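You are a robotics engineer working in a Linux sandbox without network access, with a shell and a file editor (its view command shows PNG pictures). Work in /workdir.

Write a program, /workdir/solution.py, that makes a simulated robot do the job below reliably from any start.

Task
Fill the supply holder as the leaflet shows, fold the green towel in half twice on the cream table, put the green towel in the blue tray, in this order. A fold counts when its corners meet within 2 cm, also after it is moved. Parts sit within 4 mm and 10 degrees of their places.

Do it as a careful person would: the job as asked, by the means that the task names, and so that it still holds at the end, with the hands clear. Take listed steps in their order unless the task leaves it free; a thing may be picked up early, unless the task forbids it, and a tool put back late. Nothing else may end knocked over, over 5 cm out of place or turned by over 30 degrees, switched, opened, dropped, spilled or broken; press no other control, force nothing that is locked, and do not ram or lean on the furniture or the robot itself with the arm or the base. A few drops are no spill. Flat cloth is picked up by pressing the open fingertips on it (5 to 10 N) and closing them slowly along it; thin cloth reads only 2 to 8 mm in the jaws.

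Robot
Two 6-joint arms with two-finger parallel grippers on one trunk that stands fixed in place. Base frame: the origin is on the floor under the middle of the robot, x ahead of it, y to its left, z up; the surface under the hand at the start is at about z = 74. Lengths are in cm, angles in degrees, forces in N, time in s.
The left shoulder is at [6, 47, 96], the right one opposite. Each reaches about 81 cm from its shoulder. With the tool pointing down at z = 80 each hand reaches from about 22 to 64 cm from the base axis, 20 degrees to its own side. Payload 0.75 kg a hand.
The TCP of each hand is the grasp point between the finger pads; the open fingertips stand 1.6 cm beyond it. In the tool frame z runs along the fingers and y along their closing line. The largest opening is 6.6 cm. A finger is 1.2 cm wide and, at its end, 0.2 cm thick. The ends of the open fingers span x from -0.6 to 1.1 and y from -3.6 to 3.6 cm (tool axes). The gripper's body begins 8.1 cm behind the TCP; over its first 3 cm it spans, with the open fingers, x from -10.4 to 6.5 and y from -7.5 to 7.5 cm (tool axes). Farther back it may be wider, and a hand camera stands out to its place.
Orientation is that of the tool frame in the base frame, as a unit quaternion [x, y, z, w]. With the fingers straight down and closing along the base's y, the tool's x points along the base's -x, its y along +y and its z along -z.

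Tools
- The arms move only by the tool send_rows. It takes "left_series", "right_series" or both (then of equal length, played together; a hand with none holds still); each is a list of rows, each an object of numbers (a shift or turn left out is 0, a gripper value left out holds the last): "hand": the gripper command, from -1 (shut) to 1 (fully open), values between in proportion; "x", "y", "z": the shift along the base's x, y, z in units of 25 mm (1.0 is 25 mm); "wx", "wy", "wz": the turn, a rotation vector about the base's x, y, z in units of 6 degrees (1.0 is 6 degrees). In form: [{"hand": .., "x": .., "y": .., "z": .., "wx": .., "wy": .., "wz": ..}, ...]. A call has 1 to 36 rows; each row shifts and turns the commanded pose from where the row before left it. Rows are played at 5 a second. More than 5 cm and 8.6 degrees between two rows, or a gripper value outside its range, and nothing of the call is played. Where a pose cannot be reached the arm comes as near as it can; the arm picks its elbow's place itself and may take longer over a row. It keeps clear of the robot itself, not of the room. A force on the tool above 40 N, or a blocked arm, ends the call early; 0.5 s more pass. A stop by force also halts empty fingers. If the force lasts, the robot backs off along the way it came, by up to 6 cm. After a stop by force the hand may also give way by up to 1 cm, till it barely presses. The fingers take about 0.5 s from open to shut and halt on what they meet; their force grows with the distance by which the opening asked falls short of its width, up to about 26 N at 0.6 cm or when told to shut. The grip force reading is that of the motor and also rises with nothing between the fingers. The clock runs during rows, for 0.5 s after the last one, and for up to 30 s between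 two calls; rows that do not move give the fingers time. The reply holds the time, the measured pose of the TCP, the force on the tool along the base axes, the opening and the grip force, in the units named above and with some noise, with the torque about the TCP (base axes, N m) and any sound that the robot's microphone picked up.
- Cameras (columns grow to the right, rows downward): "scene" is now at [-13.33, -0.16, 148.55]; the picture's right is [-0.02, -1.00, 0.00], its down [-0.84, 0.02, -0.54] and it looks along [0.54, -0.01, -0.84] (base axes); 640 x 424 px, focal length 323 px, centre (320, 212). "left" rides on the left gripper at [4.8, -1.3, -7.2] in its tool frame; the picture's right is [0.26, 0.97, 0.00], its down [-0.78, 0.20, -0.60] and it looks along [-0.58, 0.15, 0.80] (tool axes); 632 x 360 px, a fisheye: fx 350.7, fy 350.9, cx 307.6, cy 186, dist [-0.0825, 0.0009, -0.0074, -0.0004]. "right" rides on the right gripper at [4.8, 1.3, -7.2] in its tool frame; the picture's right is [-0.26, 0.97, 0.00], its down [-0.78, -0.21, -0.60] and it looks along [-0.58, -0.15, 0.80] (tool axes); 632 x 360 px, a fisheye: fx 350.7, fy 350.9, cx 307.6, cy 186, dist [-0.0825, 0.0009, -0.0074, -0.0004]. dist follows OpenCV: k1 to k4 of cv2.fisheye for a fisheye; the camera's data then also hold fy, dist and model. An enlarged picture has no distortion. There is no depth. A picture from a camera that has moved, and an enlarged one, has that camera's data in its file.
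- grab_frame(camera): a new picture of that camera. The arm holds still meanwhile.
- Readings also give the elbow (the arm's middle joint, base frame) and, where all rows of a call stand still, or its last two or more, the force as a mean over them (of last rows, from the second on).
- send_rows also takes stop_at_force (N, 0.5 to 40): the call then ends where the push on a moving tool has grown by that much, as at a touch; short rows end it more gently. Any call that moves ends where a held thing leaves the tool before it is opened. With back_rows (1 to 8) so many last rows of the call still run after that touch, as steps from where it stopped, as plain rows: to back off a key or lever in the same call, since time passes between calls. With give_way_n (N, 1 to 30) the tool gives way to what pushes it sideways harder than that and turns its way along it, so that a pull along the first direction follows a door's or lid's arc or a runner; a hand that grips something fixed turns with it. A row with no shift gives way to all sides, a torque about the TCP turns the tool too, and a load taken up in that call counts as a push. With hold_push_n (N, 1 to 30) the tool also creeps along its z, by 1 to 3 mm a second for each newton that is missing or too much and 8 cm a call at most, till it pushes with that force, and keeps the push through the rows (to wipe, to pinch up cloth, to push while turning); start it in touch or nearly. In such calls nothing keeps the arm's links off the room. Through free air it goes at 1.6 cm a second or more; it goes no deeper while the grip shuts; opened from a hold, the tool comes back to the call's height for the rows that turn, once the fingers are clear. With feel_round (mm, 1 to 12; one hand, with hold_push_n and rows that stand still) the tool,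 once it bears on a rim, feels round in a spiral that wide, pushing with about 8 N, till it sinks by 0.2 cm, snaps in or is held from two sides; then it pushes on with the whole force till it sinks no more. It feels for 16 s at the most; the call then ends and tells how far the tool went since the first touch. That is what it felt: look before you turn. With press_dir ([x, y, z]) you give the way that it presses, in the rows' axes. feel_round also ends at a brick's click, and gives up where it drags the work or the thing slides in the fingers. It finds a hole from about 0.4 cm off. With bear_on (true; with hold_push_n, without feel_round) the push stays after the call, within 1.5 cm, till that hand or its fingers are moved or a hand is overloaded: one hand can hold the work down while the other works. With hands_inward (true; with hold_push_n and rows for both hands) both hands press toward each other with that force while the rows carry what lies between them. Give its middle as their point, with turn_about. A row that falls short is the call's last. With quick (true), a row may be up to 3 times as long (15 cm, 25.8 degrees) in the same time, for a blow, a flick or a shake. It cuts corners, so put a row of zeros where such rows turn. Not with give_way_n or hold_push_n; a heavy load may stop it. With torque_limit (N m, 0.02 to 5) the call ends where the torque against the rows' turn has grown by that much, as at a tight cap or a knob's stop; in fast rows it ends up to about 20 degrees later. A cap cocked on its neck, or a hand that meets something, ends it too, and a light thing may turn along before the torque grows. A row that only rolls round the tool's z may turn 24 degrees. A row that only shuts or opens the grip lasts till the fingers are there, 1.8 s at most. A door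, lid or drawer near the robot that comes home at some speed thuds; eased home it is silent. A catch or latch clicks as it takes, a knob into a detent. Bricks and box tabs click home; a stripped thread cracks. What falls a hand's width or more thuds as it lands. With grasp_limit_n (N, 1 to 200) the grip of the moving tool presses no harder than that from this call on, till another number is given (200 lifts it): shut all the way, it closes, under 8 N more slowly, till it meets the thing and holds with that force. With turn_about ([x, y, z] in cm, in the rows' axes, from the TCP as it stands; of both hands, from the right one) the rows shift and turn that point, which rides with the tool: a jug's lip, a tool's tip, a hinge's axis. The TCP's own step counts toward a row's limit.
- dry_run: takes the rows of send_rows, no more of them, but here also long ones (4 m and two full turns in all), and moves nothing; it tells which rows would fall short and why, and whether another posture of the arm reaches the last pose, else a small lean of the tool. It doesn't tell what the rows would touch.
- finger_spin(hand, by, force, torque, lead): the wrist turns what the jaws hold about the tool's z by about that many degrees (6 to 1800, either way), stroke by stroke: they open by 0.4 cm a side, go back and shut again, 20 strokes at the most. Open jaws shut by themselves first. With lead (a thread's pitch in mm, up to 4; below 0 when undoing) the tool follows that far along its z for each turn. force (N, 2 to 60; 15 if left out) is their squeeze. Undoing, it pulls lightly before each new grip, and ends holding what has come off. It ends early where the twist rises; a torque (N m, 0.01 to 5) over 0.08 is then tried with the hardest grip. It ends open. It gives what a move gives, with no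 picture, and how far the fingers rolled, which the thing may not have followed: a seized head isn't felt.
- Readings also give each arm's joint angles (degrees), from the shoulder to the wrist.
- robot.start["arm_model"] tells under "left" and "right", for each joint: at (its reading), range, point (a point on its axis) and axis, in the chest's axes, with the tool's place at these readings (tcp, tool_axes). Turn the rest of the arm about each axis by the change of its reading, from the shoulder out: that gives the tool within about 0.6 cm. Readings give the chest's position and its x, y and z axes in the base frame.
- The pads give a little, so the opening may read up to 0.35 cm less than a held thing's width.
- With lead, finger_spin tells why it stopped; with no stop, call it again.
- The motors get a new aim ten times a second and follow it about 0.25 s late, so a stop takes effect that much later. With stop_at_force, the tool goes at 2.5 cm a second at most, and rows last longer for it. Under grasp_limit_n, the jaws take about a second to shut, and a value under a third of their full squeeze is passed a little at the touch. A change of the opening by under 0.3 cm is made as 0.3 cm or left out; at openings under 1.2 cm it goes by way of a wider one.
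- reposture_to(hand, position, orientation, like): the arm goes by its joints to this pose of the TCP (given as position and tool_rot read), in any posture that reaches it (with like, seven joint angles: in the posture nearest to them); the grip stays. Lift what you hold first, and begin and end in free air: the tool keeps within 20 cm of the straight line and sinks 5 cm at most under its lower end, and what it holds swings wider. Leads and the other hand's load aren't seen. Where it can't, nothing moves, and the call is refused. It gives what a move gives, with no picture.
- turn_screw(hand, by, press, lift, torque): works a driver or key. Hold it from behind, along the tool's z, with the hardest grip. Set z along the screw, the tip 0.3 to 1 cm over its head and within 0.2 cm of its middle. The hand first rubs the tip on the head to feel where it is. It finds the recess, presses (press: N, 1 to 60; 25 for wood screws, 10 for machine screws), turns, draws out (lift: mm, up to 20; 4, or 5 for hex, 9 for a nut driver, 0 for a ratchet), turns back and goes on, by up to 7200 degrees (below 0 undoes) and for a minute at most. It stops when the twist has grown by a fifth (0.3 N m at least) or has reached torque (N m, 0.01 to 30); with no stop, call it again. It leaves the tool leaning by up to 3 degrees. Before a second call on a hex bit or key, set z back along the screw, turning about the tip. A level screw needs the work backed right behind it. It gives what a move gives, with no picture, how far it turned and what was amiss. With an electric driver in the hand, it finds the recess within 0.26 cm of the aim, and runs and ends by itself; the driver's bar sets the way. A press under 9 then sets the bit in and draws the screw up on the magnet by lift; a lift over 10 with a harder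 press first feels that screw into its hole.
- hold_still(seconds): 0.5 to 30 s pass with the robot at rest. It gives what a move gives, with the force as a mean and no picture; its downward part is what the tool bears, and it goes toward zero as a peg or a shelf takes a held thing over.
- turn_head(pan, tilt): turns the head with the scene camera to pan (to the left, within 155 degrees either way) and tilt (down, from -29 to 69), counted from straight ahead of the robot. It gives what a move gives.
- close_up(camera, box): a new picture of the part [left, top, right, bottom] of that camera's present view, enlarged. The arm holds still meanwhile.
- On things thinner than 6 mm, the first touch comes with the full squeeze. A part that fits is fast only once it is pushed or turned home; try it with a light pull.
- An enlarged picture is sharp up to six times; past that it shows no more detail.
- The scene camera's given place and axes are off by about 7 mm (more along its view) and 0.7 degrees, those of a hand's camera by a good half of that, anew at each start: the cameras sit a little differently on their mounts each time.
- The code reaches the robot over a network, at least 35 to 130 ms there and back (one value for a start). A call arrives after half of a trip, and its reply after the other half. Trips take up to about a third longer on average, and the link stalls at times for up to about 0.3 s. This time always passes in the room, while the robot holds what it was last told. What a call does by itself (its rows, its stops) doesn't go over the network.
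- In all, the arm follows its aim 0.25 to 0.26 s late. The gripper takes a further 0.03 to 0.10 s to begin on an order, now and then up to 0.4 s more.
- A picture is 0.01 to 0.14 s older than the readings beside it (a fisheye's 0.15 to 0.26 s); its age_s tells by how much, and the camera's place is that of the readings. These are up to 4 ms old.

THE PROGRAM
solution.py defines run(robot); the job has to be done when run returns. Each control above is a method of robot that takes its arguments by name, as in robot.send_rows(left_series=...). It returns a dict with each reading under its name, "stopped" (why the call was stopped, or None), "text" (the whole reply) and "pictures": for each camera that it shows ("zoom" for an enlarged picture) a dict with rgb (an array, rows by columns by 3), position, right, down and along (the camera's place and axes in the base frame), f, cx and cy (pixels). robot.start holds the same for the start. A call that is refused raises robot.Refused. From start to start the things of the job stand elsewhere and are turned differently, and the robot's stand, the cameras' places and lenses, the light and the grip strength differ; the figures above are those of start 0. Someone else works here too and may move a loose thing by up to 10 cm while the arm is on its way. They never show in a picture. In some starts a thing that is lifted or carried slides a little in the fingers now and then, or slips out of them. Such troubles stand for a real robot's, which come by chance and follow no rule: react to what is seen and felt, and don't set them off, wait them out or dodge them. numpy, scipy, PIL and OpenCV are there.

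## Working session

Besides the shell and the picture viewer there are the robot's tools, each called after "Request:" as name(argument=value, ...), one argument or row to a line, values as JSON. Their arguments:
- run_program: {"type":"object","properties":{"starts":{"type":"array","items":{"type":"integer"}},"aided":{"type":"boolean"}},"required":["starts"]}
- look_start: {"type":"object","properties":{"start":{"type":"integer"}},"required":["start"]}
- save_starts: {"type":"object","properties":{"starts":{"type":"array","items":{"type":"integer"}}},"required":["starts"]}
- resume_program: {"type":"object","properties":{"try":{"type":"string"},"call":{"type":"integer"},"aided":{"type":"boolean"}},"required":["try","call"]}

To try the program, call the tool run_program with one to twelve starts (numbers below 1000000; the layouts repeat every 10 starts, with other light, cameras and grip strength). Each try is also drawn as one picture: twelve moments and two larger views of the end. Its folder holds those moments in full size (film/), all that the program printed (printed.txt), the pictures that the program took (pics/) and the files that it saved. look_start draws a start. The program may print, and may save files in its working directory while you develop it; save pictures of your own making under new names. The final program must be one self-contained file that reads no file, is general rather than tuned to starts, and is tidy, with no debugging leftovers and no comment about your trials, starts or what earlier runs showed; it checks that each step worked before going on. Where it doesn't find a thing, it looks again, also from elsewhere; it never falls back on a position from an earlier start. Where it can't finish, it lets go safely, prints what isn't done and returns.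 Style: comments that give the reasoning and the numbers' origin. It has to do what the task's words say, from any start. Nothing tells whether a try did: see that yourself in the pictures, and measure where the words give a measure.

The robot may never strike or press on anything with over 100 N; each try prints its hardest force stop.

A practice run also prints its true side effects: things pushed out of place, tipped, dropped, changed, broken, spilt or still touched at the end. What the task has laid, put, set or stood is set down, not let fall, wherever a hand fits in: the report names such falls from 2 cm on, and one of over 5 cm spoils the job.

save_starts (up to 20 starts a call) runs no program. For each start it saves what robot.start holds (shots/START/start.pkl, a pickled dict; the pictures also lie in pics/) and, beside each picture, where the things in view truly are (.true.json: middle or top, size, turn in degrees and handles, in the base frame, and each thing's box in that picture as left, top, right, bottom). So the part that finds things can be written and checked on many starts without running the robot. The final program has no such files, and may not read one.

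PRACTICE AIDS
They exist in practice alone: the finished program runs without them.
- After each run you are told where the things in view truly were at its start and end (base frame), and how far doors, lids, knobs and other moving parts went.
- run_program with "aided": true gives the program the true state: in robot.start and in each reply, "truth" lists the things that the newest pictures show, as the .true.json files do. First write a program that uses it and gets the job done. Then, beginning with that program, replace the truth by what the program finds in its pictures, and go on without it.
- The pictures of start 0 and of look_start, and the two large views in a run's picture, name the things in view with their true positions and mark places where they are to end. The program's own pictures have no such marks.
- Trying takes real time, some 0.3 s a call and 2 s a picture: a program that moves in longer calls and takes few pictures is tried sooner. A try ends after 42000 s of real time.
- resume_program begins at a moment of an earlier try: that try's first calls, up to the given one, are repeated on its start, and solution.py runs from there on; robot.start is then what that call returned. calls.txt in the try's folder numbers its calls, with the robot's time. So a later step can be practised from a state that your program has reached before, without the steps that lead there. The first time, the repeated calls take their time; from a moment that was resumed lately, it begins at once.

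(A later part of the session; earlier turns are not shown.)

```bash
cd /workdir && grep -n "short" runs/100_start447/calls.txt | head; tail -60 runs/100_start447/calls.txt | cut -c1-260
```

```text
278 347.0 s grab_frame
279 349.6 s send_rows
280 349.6 s close_up
281 349.8 s close_up
282 349.9 s close_up
283 354.9 s send_rows
284 356.0 s send_rows
285 356.9 s send_rows
286 358.7 s send_rows
287 361.5 s send_rows
288 361.5 s close_up
289 362.8 s send_rows
290 363.8 s send_rows
291 365.5 s send_rows
292 367.3 s send_rows
293 367.3 s grab_frame
294 370.3 s send_rows
295 371.0 s send_rows
296 371.1 s grab_frame
297 372.4 s send_rows
298 379.2 s send_rows
299 380.2 s send_rows
300 381.7 s send_rows
301 383.4 s send_rows
302 384.9 s send_rows
303 386.2 s send_rows
304 389.8 s send_rows
305 389.8 s close_up
306 393.0 s send_rows
307 393.0 s close_up
308 395.6 s send_rows
309 395.6 s close_up
310 398.9 s send_rows
311 400.3 s send_rows
312 403.5 s send_rows
313 403.5 s close_up
314 403.6 s close_up
315 403.7 s close_up
316 406.4 s send_rows
317 407.8 s send_rows
318 408.8 s send_rows
319 410.6 s send_rows
320 412.3 s send_rows
321 413.9 s send_rows
322 416.8 s send_rows
323 416.9 s close_up
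324 416.9 s close_up
325 417.1 s close_up
326 420.0 s send_rows
327 421.4 s send_rows
328 423.1 s send_rows
329 423.2 s grab_frame
330 424.5 s send_rows
331 427.7 s send_rows
332 427.8 s close_up
333 427.8 s close_up
334 427.9 s close_up
335 428.0 s close_up
336 428.2 s close_up
337 428.4 s close_up
```

```bash
cd /workdir && grep -h "carried" runs/*/log.txt | grep -v "None$" | sed 's/.*\] //' | cut -c1-60 | sort | uniq -c | sort -rn | head; grep -h "closing\|lost" runs/*/log.txt | sed 's/^\[[0-9]*\]//' | cut -c1-200 | tail -5; echo; grep -h " held 0 0 " runs/*/log.txt | awk '{print $NF}' | sort -n | uniq -c | awk '{printf "%s:%s ", $2,$1}'; echo; grep -n " held " runs/*/log.txt | grep -v "held 0 0 " | cut -c1-150 | head -80
```

```text
      1 stopped in row 8 (right hand): the arm was blocked
      1 stopped in row 7 (right hand): the arm was blocked
   closing stopped in row 6 (right hand): the force on the tool passed  [2.17]
   closing stopped in row 10 (right hand): the held thing left the tool [0.32, 0.48]
   lost 0.0 t the tool; the commanded pose is now the measured one
   closing stopped in row 10 (left hand): the held thing left the tool; [0.38, 0.45]
   lost 0.0  the tool; the commanded pose is now the measured one

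0.18:1 0.19:1 0.34:1 0.42:1 0.44:1 0.47:1 0.49:2 0.5:2 0.51:4 0.52:7 0.53:1 0.54:5 0.55:2 0.56:3 0.57:9 0.58:4 0.59:18 0.6:14 0.61:18 0.62:13 0.63:14 0.64:14 0.65:16 0.66:12 0.67:14 0.68:23 0.69:21 0.7:25 0.71:19 0.72:20 0.73:16 0.74:16 0.75:17 0.76:16 0.77:25 0.78:16 0.79:13 0.8:7 0.81:10 0.82:3 0.83:2 0.85:3 0.86:2 0.87:1 0.88:1 0.89:1 
runs/006_start0/log.txt:43:stopped in row 5 (right hand): the held thing left the tool; the commanded pose is now the measured one left t=74.6 p=[49.2
runs/007_start1/log.txt:15:[154] shut left t=53.2 p=[61.43 16.8  75.84] w=[ -0.61 -11.93  -0.06] F=[-0.5, 0.9, 3.8] width=1.02 gf=21.3 stopped in row 
runs/007_start1/log.txt:16:[154] shut right t=53.2 p=[ 63.4  -17.07  76.14] w=[  0.75 -23.3    0.15] F=[3.3, 1.6, 1.5] width=0.48 gf=1.3 stopped in ro
runs/007_start1/log.txt:18:[174] stopped in row 4 (left hand): the held thing left the tool; the commanded pose is now the measured one left t=55.6 p=
runs/026_start101/log.txt:23:[104]  held [-0.79 -2.84 -0.    0.14  0.01 -0.54] 0.72 [-0.03  0.01  1.  ]
runs/026_start101/log.txt:34:[130]  held [-0.02 -0.03  0.   -0.02  0.    0.03] 0.73 [ 0.01 -0.    1.  ]
runs/026_start101/log.txt:56:[210]  held [-0.12 -0.45  0.    0.05 -0.02  0.03] 0.68 [0.01 0.01 1.  ]
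runs/026_start101/log.txt:67:[234]  held [ 0.08 -0.14 -0.   -0.03  0.04 -0.  ] 0.74 [ 0.01 -0.    1.  ]
runs/026_start101/log.txt:88:[311]  held [-0.11  0.18  0.   -0.01  0.01  0.05] 0.72 [ 0.   -0.01  1.  ]
runs/026_start101/log.txt:98:[329]  held [-0.68 -1.13  0.    0.08  0.08  0.13] 0.3 [-0.01  0.01  1.  ]
runs/026_start101/log.txt:120:[397]  held [-0.22  0.35  0.   -0.1   0.02 -0.16] 0.61 [0.01 0.   1.  ]
runs/026_start101/log.txt:131:[420]  held [0.16 0.09 0.   0.02 0.03 0.05] 0.63 [-0. -0.  1.]
runs/026_start101/log.txt:152:[498]  held [-0.37 -0.26  0.   -0.02  0.01 -0.03] 0.72 [0.   0.01 1.  ]
runs/026_start101/log.txt:163:[531]  held [-0.31  0.03 -0.    0.    0.01  0.01] 0.66 [-0.01  0.01  1.  ]
runs/026_start101/log.txt:185:[627]  held [ 0.15 -0.   -0.    0.07  0.03  0.  ] 0.78 [ 0.01 -0.01  1.  ]
runs/026_start101/log.txt:191:[641]  held [ 0.29  0.11 -0.   -0.05 -0.02  0.03] 0.77 [ 0.   -0.01  1.  ]
runs/029_start101/log.txt:19:[107]  held [ 0.12  0.19 -0.   -0.22  0.    0.01] 0.73 [ 0.02 -0.    1.  ]
runs/029_start101/log.txt:27:[128]  held [-0.06 -0.01  0.    0.01 -0.03  0.  ] 0.75 [-0.   -0.01  1.  ]
runs/029_start101/log.txt:46:[176]  held [-0.24  3.1   0.    0.11 -0.04  0.02] 0.43 [0.05 0.   1.  ]
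runs/029_start101/log.txt:58:[229]  held [ 0.05  0.39 -0.   -0.27 -0.04  0.02] 0.76 [0.02 0.01 1.  ]
runs/029_start101/log.txt:66:[258]  held [ 0.08 -0.12  0.   -0.    0.02 -0.06] 0.68 [ 0.01 -0.01  1.  ]
runs/029_start101/log.txt:85:[317]  held [ 0.4   0.22  0.   -0.05  0.01  0.07] 0.76 [ 0.   -0.01  1.  ]
runs/029_start101/log.txt:97:[364]  held [-0.03  0.02  0.    0.08 -0.03  0.15] 0.75 [ 0.02 -0.02  1.  ]
runs/029_start101/log.txt:105:[390]  held [-0.09 -0.2   0.   -0.01  0.01 -0.01] 0.61 [0.   0.01 1.  ]
runs/029_start101/log.txt:124:[449]  held [ 0.14  1.25 -0.    0.01  0.01 -0.01] 0.72 [0.01 0.02 1.  ]
runs/029_start101/log.txt:136:[492]  held [-0.01  0.27  0.   -0.14 -0.02  0.13] 0.61 [ 0.02 -0.    1.  ]
runs/029_start101/log.txt:144:[515]  held [-0.05 -0.04  0.    0.03  0.03 -0.  ] 0.62 [-0.  0.  1.]
runs/029_start101/log.txt:148:[527]  held [ 0.37  0.24  0.    0.01 -0.05 -0.01] 0.64 [-0. -0.  1.]
runs/029_start101/log.txt:160:[575]  held [-0.67  0.22  0.   -0.02 -0.04  0.11] 0.63 [ 0.01 -0.    1.  ]
runs/029_start101/log.txt:168:[595]  held [ 0.23  0.14 -0.   -0.05  0.03  0.03] 0.61 [0.   0.01 1.  ]
runs/029_start101/log.txt:176:[613]  held [ 0.27  0.03 -0.    0.02 -0.03 -0.  ] 0.66 [0. 0. 1.]
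runs/029_start101/log.txt:180:[624]  held [ 0.22  0.19 -0.   -0.01  0.03 -0.02] 0.77 [-0.  0.  1.]
runs/029_start101/log.txt:192:[676]  held [ 0.12 -0.86 -0.   -0.08 -0.05 -0.19] 0.63 [-0.   -0.01  1.  ]
runs/029_start101/log.txt:200:[703]  held [-0.21  0.85 -0.    0.06  0.01 -0.38] 0.78 [0.02 0.01 1.  ]
runs/029_start101/log.txt:205:[713]  held [-0.4   0.1   0.    0.03  0.02  0.02] 0.69 [0.02 0.01 1.  ]
runs/029_start101/log.txt:224:[765]  held [ 1.1  -0.04 -0.   -0.15  0.07  0.2 ] 0.37 [ 0.01 -0.01  1.  ]
runs/029_start102/log.txt:20:[114]  held [-0.02 -0.17  0.   -0.14  0.14  0.03] 0.7 [ 0.01 -0.01  1.  ]
runs/029_start102/log.txt:28:[143]  held [ 0.07  0.01  0.    0.   -0.   -0.  ] 0.66 [-0.02  0.    1.  ]
runs/029_start102/log.txt:36:[170]  held [ 0.09 -0.08  0.    0.01  0.02  0.01] 0.7 [-0.  0.  1.]
runs/029_start102/log.txt:44:[196]  held [-0.03 -0.06  0.   -0.01 -0.01 -0.02] 0.76 [-0.  0.  1.]
runs/029_start102/log.txt:68:[258]  held [ 0.03 -0.77 -0.   -0.21 -0.05  0.02] 0.3 [-0.05 -0.01  1.  ]
runs/029_start102/log.txt:80:[316]  held [-0.28 -0.64  0.    0.05  0.19  0.23] 0.71 [0.02 0.   1.  ]
runs/029_start102/log.txt:88:[340]  held [-0.01 -0.07  0.   -0.02 -0.02 -0.  ] 0.64 [0.01 0.01 1.  ]
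runs/029_start102/log.txt:107:[413]  held [-0.21  5.67 -0.   -0.24  0.04  0.06] 0.41 [0.11 0.02 0.99]
runs/029_start102/log.txt:119:[465]  held [0.23 0.35 0.   0.1  0.16 0.3 ] 0.7 [ 0.02 -0.03  1.  ]
runs/029_start102/log.txt:127:[491]  held [ 0.05 -0.25 -0.    0.06  0.01 -0.  ] 0.71 [-0. -0.  1.]
runs/029_start102/log.txt:135:[511]  held [-0.09  0.15  0.    0.01 -0.02  0.  ] 0.69 [ 0. -0.  1.]
runs/029_start102/log.txt:139:[520]  held [ 0.08 -0.15  0.    0.01  0.01 -0.05] 0.6 [-0.  0.  1.]
runs/029_start102/log.txt:158:[568]  held [1.3  4.45 0.   0.18 0.02 0.08] 0.27 [ 0.06 -0.02  1.  ]
runs/029_start102/log.txt:170:[609]  held [-0.02  0.35 -0.   -0.01  0.18  0.18] 0.51 [0.01 0.01 1.  ]
runs/029_start102/log.txt:178:[630]  held [ 0.06 -0.07 -0.    0.03 -0.    0.02] 0.56 [ 0.   -0.01  1.  ]
runs/029_start102/log.txt:185:[642]  held [ 0.17 -0.22 -0.   -0.03 -0.    0.05] 0.57 [-0.01 -0.01  1.  ]
runs/029_start102/log.txt:204:[660]  held [-0.52 -0.02 -0.    0.02 -0.01 -0.02] 0.54 [-0.01 -0.    1.  ]
runs/029_start102/log.txt:216:[703]  held [-0.67 -1.39 -0.    0.31  0.17  0.27] 0.58 [-0.01 -0.    1.  ]
runs/029_start102/log.txt:224:[730]  held [ 0.49  0.2  -0.   -0.03  0.    0.04] 0.64 [ 0. -0.  1.]
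runs/029_start102/log.txt:243:[815]  held [ 1.15 -2.09  0.   -0.18  0.03  0.27] 0.34 [-0.04 -0.02  1.  ]
runs/029_start102/log.txt:255:[877]  held [-0.05  0.09  0.   -0.1   0.19  0.22] 0.52 [ 0.02 -0.01  1.  ]
runs/029_start102/log.txt:263:[900]  held [ 0.18 -0.04 -0.   -0.04 -0.02 -0.01] 0.64 [ 0.01 -0.    1.  ]
runs/029_start102/log.txt:271:[922]  held [0.53 0.17 0.   0.02 0.03 0.01] 0.64 [-0.   -0.01  1.  ]
runs/029_start102/log.txt:279:[940]  held [-0.01  0.11  0.   -0.   -0.01  0.02] 0.61 [-0.01 -0.01  1.  ]
runs/029_start102/log.txt:303:[989]  held [-0.5  -0.47 -0.   -0.46  0.09  0.16] 0.4 [-0.04 -0.    1.  ]
runs/029_start104/log.txt:19:[118]  held [ 0.05 -0.44  0.    0.04  0.01  0.09] 0.62 [0.01 0.   1.  ]
runs/029_start104/log.txt:27:[148]  held [-0.16  0.05  0.    0.01  0.02 -0.  ] 0.64 [ 0.01 -0.01  1.  ]
runs/029_start104/log.txt:35:[171]  held [ 0.08 -0.06  0.    0.   -0.   -0.01] 0.68 [ 0.   -0.01  1.  ]
runs/029_start104/log.txt:41:[184]  held [ 0.17 -0.03  0.   -0.02  0.01  0.  ] 0.61 [-0.   -0.01  1.  ]
runs/029_start104/log.txt:60:[238]  held [-0.34  1.34  0.   -0.04 -0.05  0.12] 0.67 [ 0. -0.  1.]
runs/029_start104/log.txt:72:[296]  held [ 0.14 -0.24 -0.   -0.01  0.01  0.13] 0.67 [ 0.   -0.01  1.  ]
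runs/029_start104/log.txt:80:[320]  held [ 0.12 -0.13 -0.   -0.03 -0.01  0.03] 0.66 [0.02 0.01 1.  ]
runs/029_start104/log.txt:86:[334]  held [-0.15  0.05  0.    0.02  0.01  0.01] 0.64 [ 0.02 -0.    1.  ]
runs/029_start104/log.txt:105:[404]  held [-1.16  0.43  0.   -0.12 -0.04  0.02] 0.2 [0.02 0.02 1.  ]
runs/029_start104/log.txt:117:[456]  held [ 0.09 -1.38 -0.    0.26  0.03  0.26] 0.59 [-0.02 -0.    1.  ]
runs/029_start104/log.txt:122:[470]  held [ 0.07  0.09 -0.    0.01 -0.03 -0.04] 0.6 [ 0. -0.  1.]
runs/029_start104/log.txt:126:[491]  held [-0.45  0.03  0.   -0.03 -0.01  0.07] 0.69 [-0.    0.01  1.  ]
runs/029_start104/log.txt:139:[546]  held [0.75 0.58 0.   0.02 0.02 0.01] 0.54 [ 0.01 -0.02  1.  ]
runs/029_start104/log.txt:147:[569]  held [ 0.06 -0.17 -0.   -0.   -0.02  0.05] 0.48 [-0.01 -0.01  1.  ]
runs/029_start104/log.txt:166:[620]  held [-0.36  0.8  -0.   -0.04  0.2  -0.01] 0.08 [-0.02 -0.    1.  ]
runs/029_start104/log.txt:178:[666]  held [ 0.51 -0.43 -0.   -0.02 -0.    0.15] 0.71 [-0.   -0.01  1.  ]
runs/029_start104/log.txt:186:[687]  held [ 0.1  -0.06 -0.    0.    0.02 -0.  ] 0.61 [0. 0. 1.]
runs/029_start104/log.txt:190:[700]  held [ 0.29 -0.37  0.   -0.01 -0.02  0.  ] 0.73 [-0.01 -0.    1.  ]
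runs/029_start104/log.txt:202:[756]  held [1.06 0.11 0.   0.12 0.   0.24] 0.79 [-0.02 -0.03  1.  ]
```

```bash
cd /workdir && grep -n -A75 "== green spool" runs/100_start517/log.txt | cut -c1-150 | head -110
```

```text
75:[161] == green spool
76-[165]  travel 7.5 [ 0.17 -0.34  1.33] None
77-[168]  seen [ 0.12 -0.2   0.04]
78-[169]  at [ 0.13  0.05 -0.04]
79-[172]  grip 4.28 [-0.02 -0.13  0.04]
80-[176]  travel 8.7 [ 0.21  0.36 -1.16] None
81-[178]  held 0 0 [-0.41 -2.64 -0.    0.03  0.07 -0.27] 0.59
82-[178]  thing Holder [0.03 0.21 0.14 0.05 0.05 0.04] 0.77 94
83-[178]  foot [0.29 0.42 3.67] true (array([68.3, 29.1,  3.7]), 2)
84-[183]  held 0 0 [ 0.11 -0.27  0.   -0.04  0.03  0.03] 0.59
85-[183]  thing Holder [-0.19  0.09 -0.02 -0.01  0.07  0.01] 0.79 100
86-[183]  foot [-0.08 -0.15  4.19] true (array([68. , 28.6,  4.2]), 2)
87-[183]    step [-0.08 -0.15  4.19] 0.38 0.0 [-8.4, 2.3, 0.8]
88-[184]    step [0.08 0.01 3.91] 0.3 0.0 [-7.0, 2.4, 0.9]
89-[185]    step [-0.07  0.08  3.25] 0.3 0 [-1.7, 0.6, -0.6]
90-[186]    step [0.04 0.12 2.65] 0.6 0 [2.6, -0.4, -1.5]
91-[188]    step [0.01 0.09 2.32] 0.33 0.27 [5.5, -1.7, -0.4]
92-[189]    step [0.03 0.1  2.2 ] 0.12 0.48 [-6.7, 2.1, 0.0]
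93-[190]    step [0.03 0.03 2.  ] 0.21 0.39 [4.1, -1.2, 0.4]
94-[192]    step [0.05 0.01 1.92] 0.07 0.53 [4.2, -0.7, 0.3]
95-[193]    step [0.03 0.03 1.61] 0.32 0.28 [6.2, -1.3, 0.3]
96-[194]    step [0.04 0.03 1.36] 0.25 0.35 [6.1, -2.0, 0.0]
97-[195]    step [0.12 0.08 1.64] 0 0.88 [-0.9, 1.5, 1.5]
98-[197]    step [0.05 0.04 1.51] 0 0.76 [-7.8, 3.1, -0.2]
99-[198]    step [0.02 0.05 1.23] 0.13 0.47 [4.6, -1.3, 0.5]
100-[200]  held 0 0 [-0.66 -0.57  0.   -0.01 -0.02 -0.02] 0.62
101-[200]  thing Holder [-0.2   0.1   0.06 -0.04  0.06  0.07] 0.73 79
102-[200]  foot [ 0.05 -0.02  1.16] true (array([68.1, 28.8,  1.2]), 2)
103-[200]  RETRY
104-[204]  held 0 0 [-0.02  0.01 -0.    0.02  0.01  0.01] 0.59
105-[204]  thing Holder [-0.05 -0.14  0.02 -0.1   0.05 -0.05] 0.82 104
106-[204]  foot [ 0.54 -0.31  5.73] true (array([68.6, 28.5,  5.8]), 1)
107-[204]    step [ 0.54 -0.31  5.73] 1.92 0.0 [4.9, -1.4, -2.6]
108-[205]    step [ 0.07 -0.04  4.63] 0.82 0.0 [8.3, -2.9, -2.5]
109-[207]    step [-0.16 -0.04  3.34] 0.3 0 [4.3, -1.3, 2.0]
110-[208]    step [0.11 0.05 2.74] 0.6 0 [4.4, -1.5, -1.8]
111-[209]    step [0.1  0.04 2.29] 0.46 0.14 [10.8, -2.5, -0.6]
112-[211]    step [0.09 0.01 2.39] 0 0.7 [5.0, -1.1, -0.2]
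113-[212]    step [0.1  0.02 2.39] 0 0.7 [-5.2, 3.8, -0.1]
114-[213]    step [0.09 0.01 2.3 ] 0 0.61 [7.7, -0.9, 0.9]
115-[214]    step [0.08 0.06 2.42] 0 0.73 [-1.4, 2.1, -2.1]
116-[215]    step [0.07 0.08 2.27] 0.02 0.58 [1.3, 1.6, -4.3]
117-[218]  held 0 0 [ 0.12 -0.85  0.   -0.02 -0.04 -0.01] 0.61
118-[218]  thing Holder [-0.2   0.05  0.02  0.02  0.03  0.08] 0.75 81
119-[218]  foot [0.08 0.04 2.25] true (array([68.1, 28.9,  2.3]), 1)
120-[218]  RETRY
121-[223]  held 0 0 [ 0.36 -0.36  0.    0.03  0.01 -0.01] 0.57
122-[223]  thing Holder [-0.19  0.17  0.06 -0.18  0.1  -0.04] 0.75 124
123-[223]  foot [-0.05 -0.28  5.78] true (array([68.1, 28.4,  5.9]), 1)
124-[223]    step [-0.05 -0.28  5.78] 1.97 0.0 [-1.6, 0.0, 0.3]
125-[224]    step [0.13 0.05 2.87] 0.6 0 [10.0, -0.5, 1.3]
126-[226]    step [0.11 0.04 1.93] 0.6 0 [13.6, -3.5, 1.6]
127-[227]    step [0.11 0.05 1.88] 0.05 0.55 [9.5, -0.5, 1.6]
128-[228]    step [0.12 0.04 1.41] 0.47 0.13 [6.0, 0.2, -0.6]
129-[229]    step [0.11 0.04 1.35] 0.07 0.53 [14.3, -3.4, 2.9]
130-[230]    step [0.1  0.03 1.28] 0.07 0.53 [14.9, -3.9, 1.5]
131-[232]    step [0.07 0.03 1.13] 0.14 0.46 [18.4, -4.2, -0.5]
132-[233]    step [0.09 0.03 1.14] 0 0.6 [9.3, -1.4, -0.5]
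133-[235]  held 0 0 [-0.3  -0.96  0.   -0.05  0.04  0.02] 0.52
134-[235]  held 0 0.6 [ 0.41 -1.59  0.    0.04  0.08  0.53] 0.46
135-[235]  held 0 1.2 [-0.32 -0.73  0.    0.06  0.08 -0.13] 0.27
136-[235]  held -12 0 [ 0.53  5.52  0.   -0.08  0.04  0.06] 0.35
137-[235]  held -12 0.6 [-1.48  1.57 -0.   -0.01  0.11  0.33] 0.24
138-[235]  held -12 1.2 [ 1.18 -1.54  0.   -0.11 -0.03 -0.35] 0.29
139-[235]  held 12 0 [-0.26 -4.07  0.    0.24  0.09  0.05] 0.25
140-[235]  held 12 0.6 [-0.5  -2.32  0.    0.29  0.11 -0.01] 0.24
141-[235]  held 12 1.2 [-1.6  -2.39  0.    0.06  0.15  0.11] 0.21
142-[235]  thing Holder [-0.13 -0.08  0.04  0.01  0.06  0.08] 0.7 82
143-[235]  foot [0.1  0.04 1.15] true (array([68.1, 28.8,  1.2]), 1)
144-[235]  RETRY
145-[240]  held 0 0 [ 0.35  0.    0.    0.01  0.   -0.01] 0.61
146-[241]  thing Holder [-0.13  0.07 -0.02  0.03  0.03  0.01] 0.78 121
147-[241]  foot [-0.4  -0.35  5.11] true (array([67.7, 28.4,  5.2]), 1)
148-[241]    step [-0.4  -0.35  5.11] 1.3 0.0 [-1.5, 1.0, -0.6]
149-[242]    step [-0.22 -0.11  4.15] 0.34 0.0 [9.2, -3.8, -3.3]
150-[243]    step [0.16 0.05 4.35] 0.54 0.0 [6.3, -2.1, -1.6]
```

```bash
cd /workdir && grep -n " held " runs/09*/log.txt runs/100*/log.txt | grep -v "held 0 0 .* 0\.\(5[6-9]\|[6-9]\)" | awk -F: '{k=$1; sub(/runs\//,"",k); sub(/\/log.txt/,"",k); n=split($3,a," "); if (a[3]=="0"&&a[4]=="0") printf "\n%s %s: ",k,a[1]; printf "%s ",a[n]}'; echo; sed -n 150,185p runs/100_start517/log.txt | cut -c1-120; for d in runs/100_start*; do echo $d $(grep -c RETRY $d/log.txt) $(grep -c "   step" $d/log.txt); done
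```

```text
hand) hand) hand) hand) hand) 
093_start402 [260]: 0.19 0.12 0.17 0.16 0.17 0.19 0.22 0.18 0.17 0.28 0.19 0.17 0.3 0.23 0.21 0.2 0.27 
093_start408 [418]: 0.34 0.23 0.26 0.57 
093_start408 [431]: 0.47 0.57 
093_start409 [256]: 0.51 0.21 0.23 0.27 0.32 0.28 0.29 0.27 0.1 0.36 0.23 0.25 0.31 0.39 0.41 0.23 0.16 
094_start406 [607]: 0.54 0.35 0.31 0.44 0.46 0.46 0.29 0.32 0.2 hand) 
094_start411 [459]: 0.52 0.3 0.13 0.27 0.23 0.2 0.23 0.23 0.17 
094_start411 [482]: 0.52 0.29 0.19 0.52 0.49 0.44 0.22 0.11 0.21 hand) hand) hand) hand) 
095_start415 [348]: 0.42 0.39 0.33 0.73 hand) 
095_start419 [274]: 0.52 0.26 0.3 0.25 0.34 0.32 0.23 0.12 0.23 0.56 
100_start447 [222]: 0.55 0.29 0.26 0.38 0.29 0.42 0.28 0.28 0.26 0.27 0.26 0.24 0.28 0.32 0.4 0.22 0.22 
100_start514 [237]: 0.5 0.38 0.3 0.58 
100_start517 [104]: 0.55 
100_start517 [138]: 0.54 0.4 0.31 0.27 0.26 0.16 0.26 0.23 0.15 
100_start517 [235]: 0.52 0.46 0.27 0.35 0.24 0.29 0.25 0.24 0.21 
100_start517 [260]: 0.52 0.45 0.32 0.33 0.25 0.35 0.28 0.2 0.19 0.57 0.29 0.18 0.25 0.31 0.35 0.3 0.18 0.16 
100_start517 [305]: 0.51 0.22 0.24 0.22 0.23 0.26 0.2 0.31 0.12 
100_start517 [324]: 0.54 0.36 0.25 0.4 0.37 0.38 0.3 0.21 0.37 
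100_start518 [221]: 0.54 0.35 0.33 0.67 
100_start519 [209]: 0.51 0.29 0.18 0.33 0.34 0.33 0.26 0.34 0.2 
100_start527 [132]: 0.52 0.28 0.15 0.4 0.2 0.2 0.21 0.2 0.23 
100_start527 [167]: 0.5 0.31 0.17 0.31 0.25 0.26 0.24 0.3 0.16 
100_start527 [224]: 0.49 0.27 0.13 0.33 0.21 0.31 0.17 0.17 0.17 
100_start527 [240]: 0.51 0.54 0.3 0.43 0.35 0.37 0.3 0.42 0.42 hand) hand) 
[243]    step [0.16 0.05 4.35] 0.54 0.0 [6.3, -2.1, -1.6]
[245]    step [-0.17 -0.04  3.39] 0.3 0 [8.9, -2.0, -1.5]
[246]    step [-0.06  0.04  3.17] 0.3 0.08 [-5.9, 2.4, 0.9]
[247]    step [-0.01  0.09  3.02] 0.37 0.23 [-4.5, 2.3, 1.6]
[248]    step [ 0.1  -0.    2.63] 0.39 0.21 [2.6, -0.2, 1.0]
[250]    step [0.11 0.08 1.61] 0.6 0 [12.6, -2.7, -0.4]
[251]    step [0.11 0.01 1.73] 0 0.72 [5.5, -1.4, 1.1]
[252]    step [0.11 0.02 1.72] 0 0.71 [-1.2, 2.0, -2.1]
[253]    step [0.11 0.03 1.73] 0 0.72 [-2.5, 1.8, -1.2]
[255]    step [0.11 0.04 1.32] 0.29 0.31 [9.6, -1.9, -3.2]
[256]    step [0.11 0.02 1.33] 0 0.61 [2.6, 1.0, -4.3]
[257]    step [0.09 0.03 1.33] 0 0.61 [10.6, -2.0, -2.4]
[260]  held 0 0 [-0.54 -1.06 -0.   -0.02  0.01  0.01] 0.52
[260]  held 0 0.6 [ 0.6  -2.03  0.    0.04  0.04  0.54] 0.45
[260]  held 0 1.2 [ 0.24 -1.1   0.    0.03  0.   -0.12] 0.32
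[260]  held -12 0 [ 0.43  4.79  0.   -0.09  0.02  0.07] 0.33
[260]  held -12 0.6 [ 1.43  0.43  0.   -0.1  -0.04  0.38] 0.25
[260]  held -12 1.2 [ 1.38 -2.26  0.   -0.09 -0.07 -0.33] 0.35
[260]  held 12 0 [-0.87 -1.96  0.    0.25  0.05 -0.06] 0.28
[260]  held 12 0.6 [-1.38 -2.93  0.    0.29  0.08  0.04] 0.2
[260]  held 12 1.2 [-0.88 -2.41  0.    0.11  0.09  0.09] 0.19
[260]  thing Holder [-0.23 -0.02  0.02  0.01  0.03  0.05] 0.76 83
[260]  foot [0.1  0.02 1.35] true (array([68.1, 28.8,  1.4]), 1)
[260]  RETRY
[265]  held 0 0 [ 0.49  0.48  0.   -0.02 -0.01  0.01] 0.57
[265]  thing Holder [-0.09  0.15 -0.02 -0.01  0.03 -0.02] 0.82 126
[265]  foot [-0.39 -0.28  5.05] true (array([67.7, 28.5,  5.1]), 1)
[265]    step [-0.39 -0.28  5.05] 1.24 0.0 [0.2, -0.3, -3.1]
[266]    step [-0.27 -0.04  3.86] 0.0 0.0 [11.1, -3.9, -3.5]
[267]    step [ 0.35 -0.1   5.28] 1.47 0.0 [-4.0, 2.1, -1.2]
[269]    step [-0.13  0.07  3.34] 0.3 0 [2.7, -1.0, 0.3]
[270]    step [0.05 0.   2.81] 0.6 0 [3.2, 0.5, 1.1]
[271]    step [0.05 0.03 2.21] 0.6 0.0 [3.7, -0.2, 1.6]
[272]    step [0.09 0.07 1.54] 0.6 0 [0.8, -0.3, 1.7]
[274]    step [0.09 0.08 0.93] 0.6 0 [5.0, -1.7, 2.1]
[275]    step [0.1  0.04 0.59] 0.34 0.26 [0.7, 0.5, 1.6]
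runs/100_start447 0 52
runs/100_start514 0 57
runs/100_start517 4 98
runs/100_start518 0 62
runs/100_start519 0 56
runs/100_start523 0 59
runs/100_start527 0 58
runs/100_start528 0 55
runs/100_start531 0 54
runs/100_start536 0 57
runs/100_start539 0 64
runs/100_start550 0 54
```

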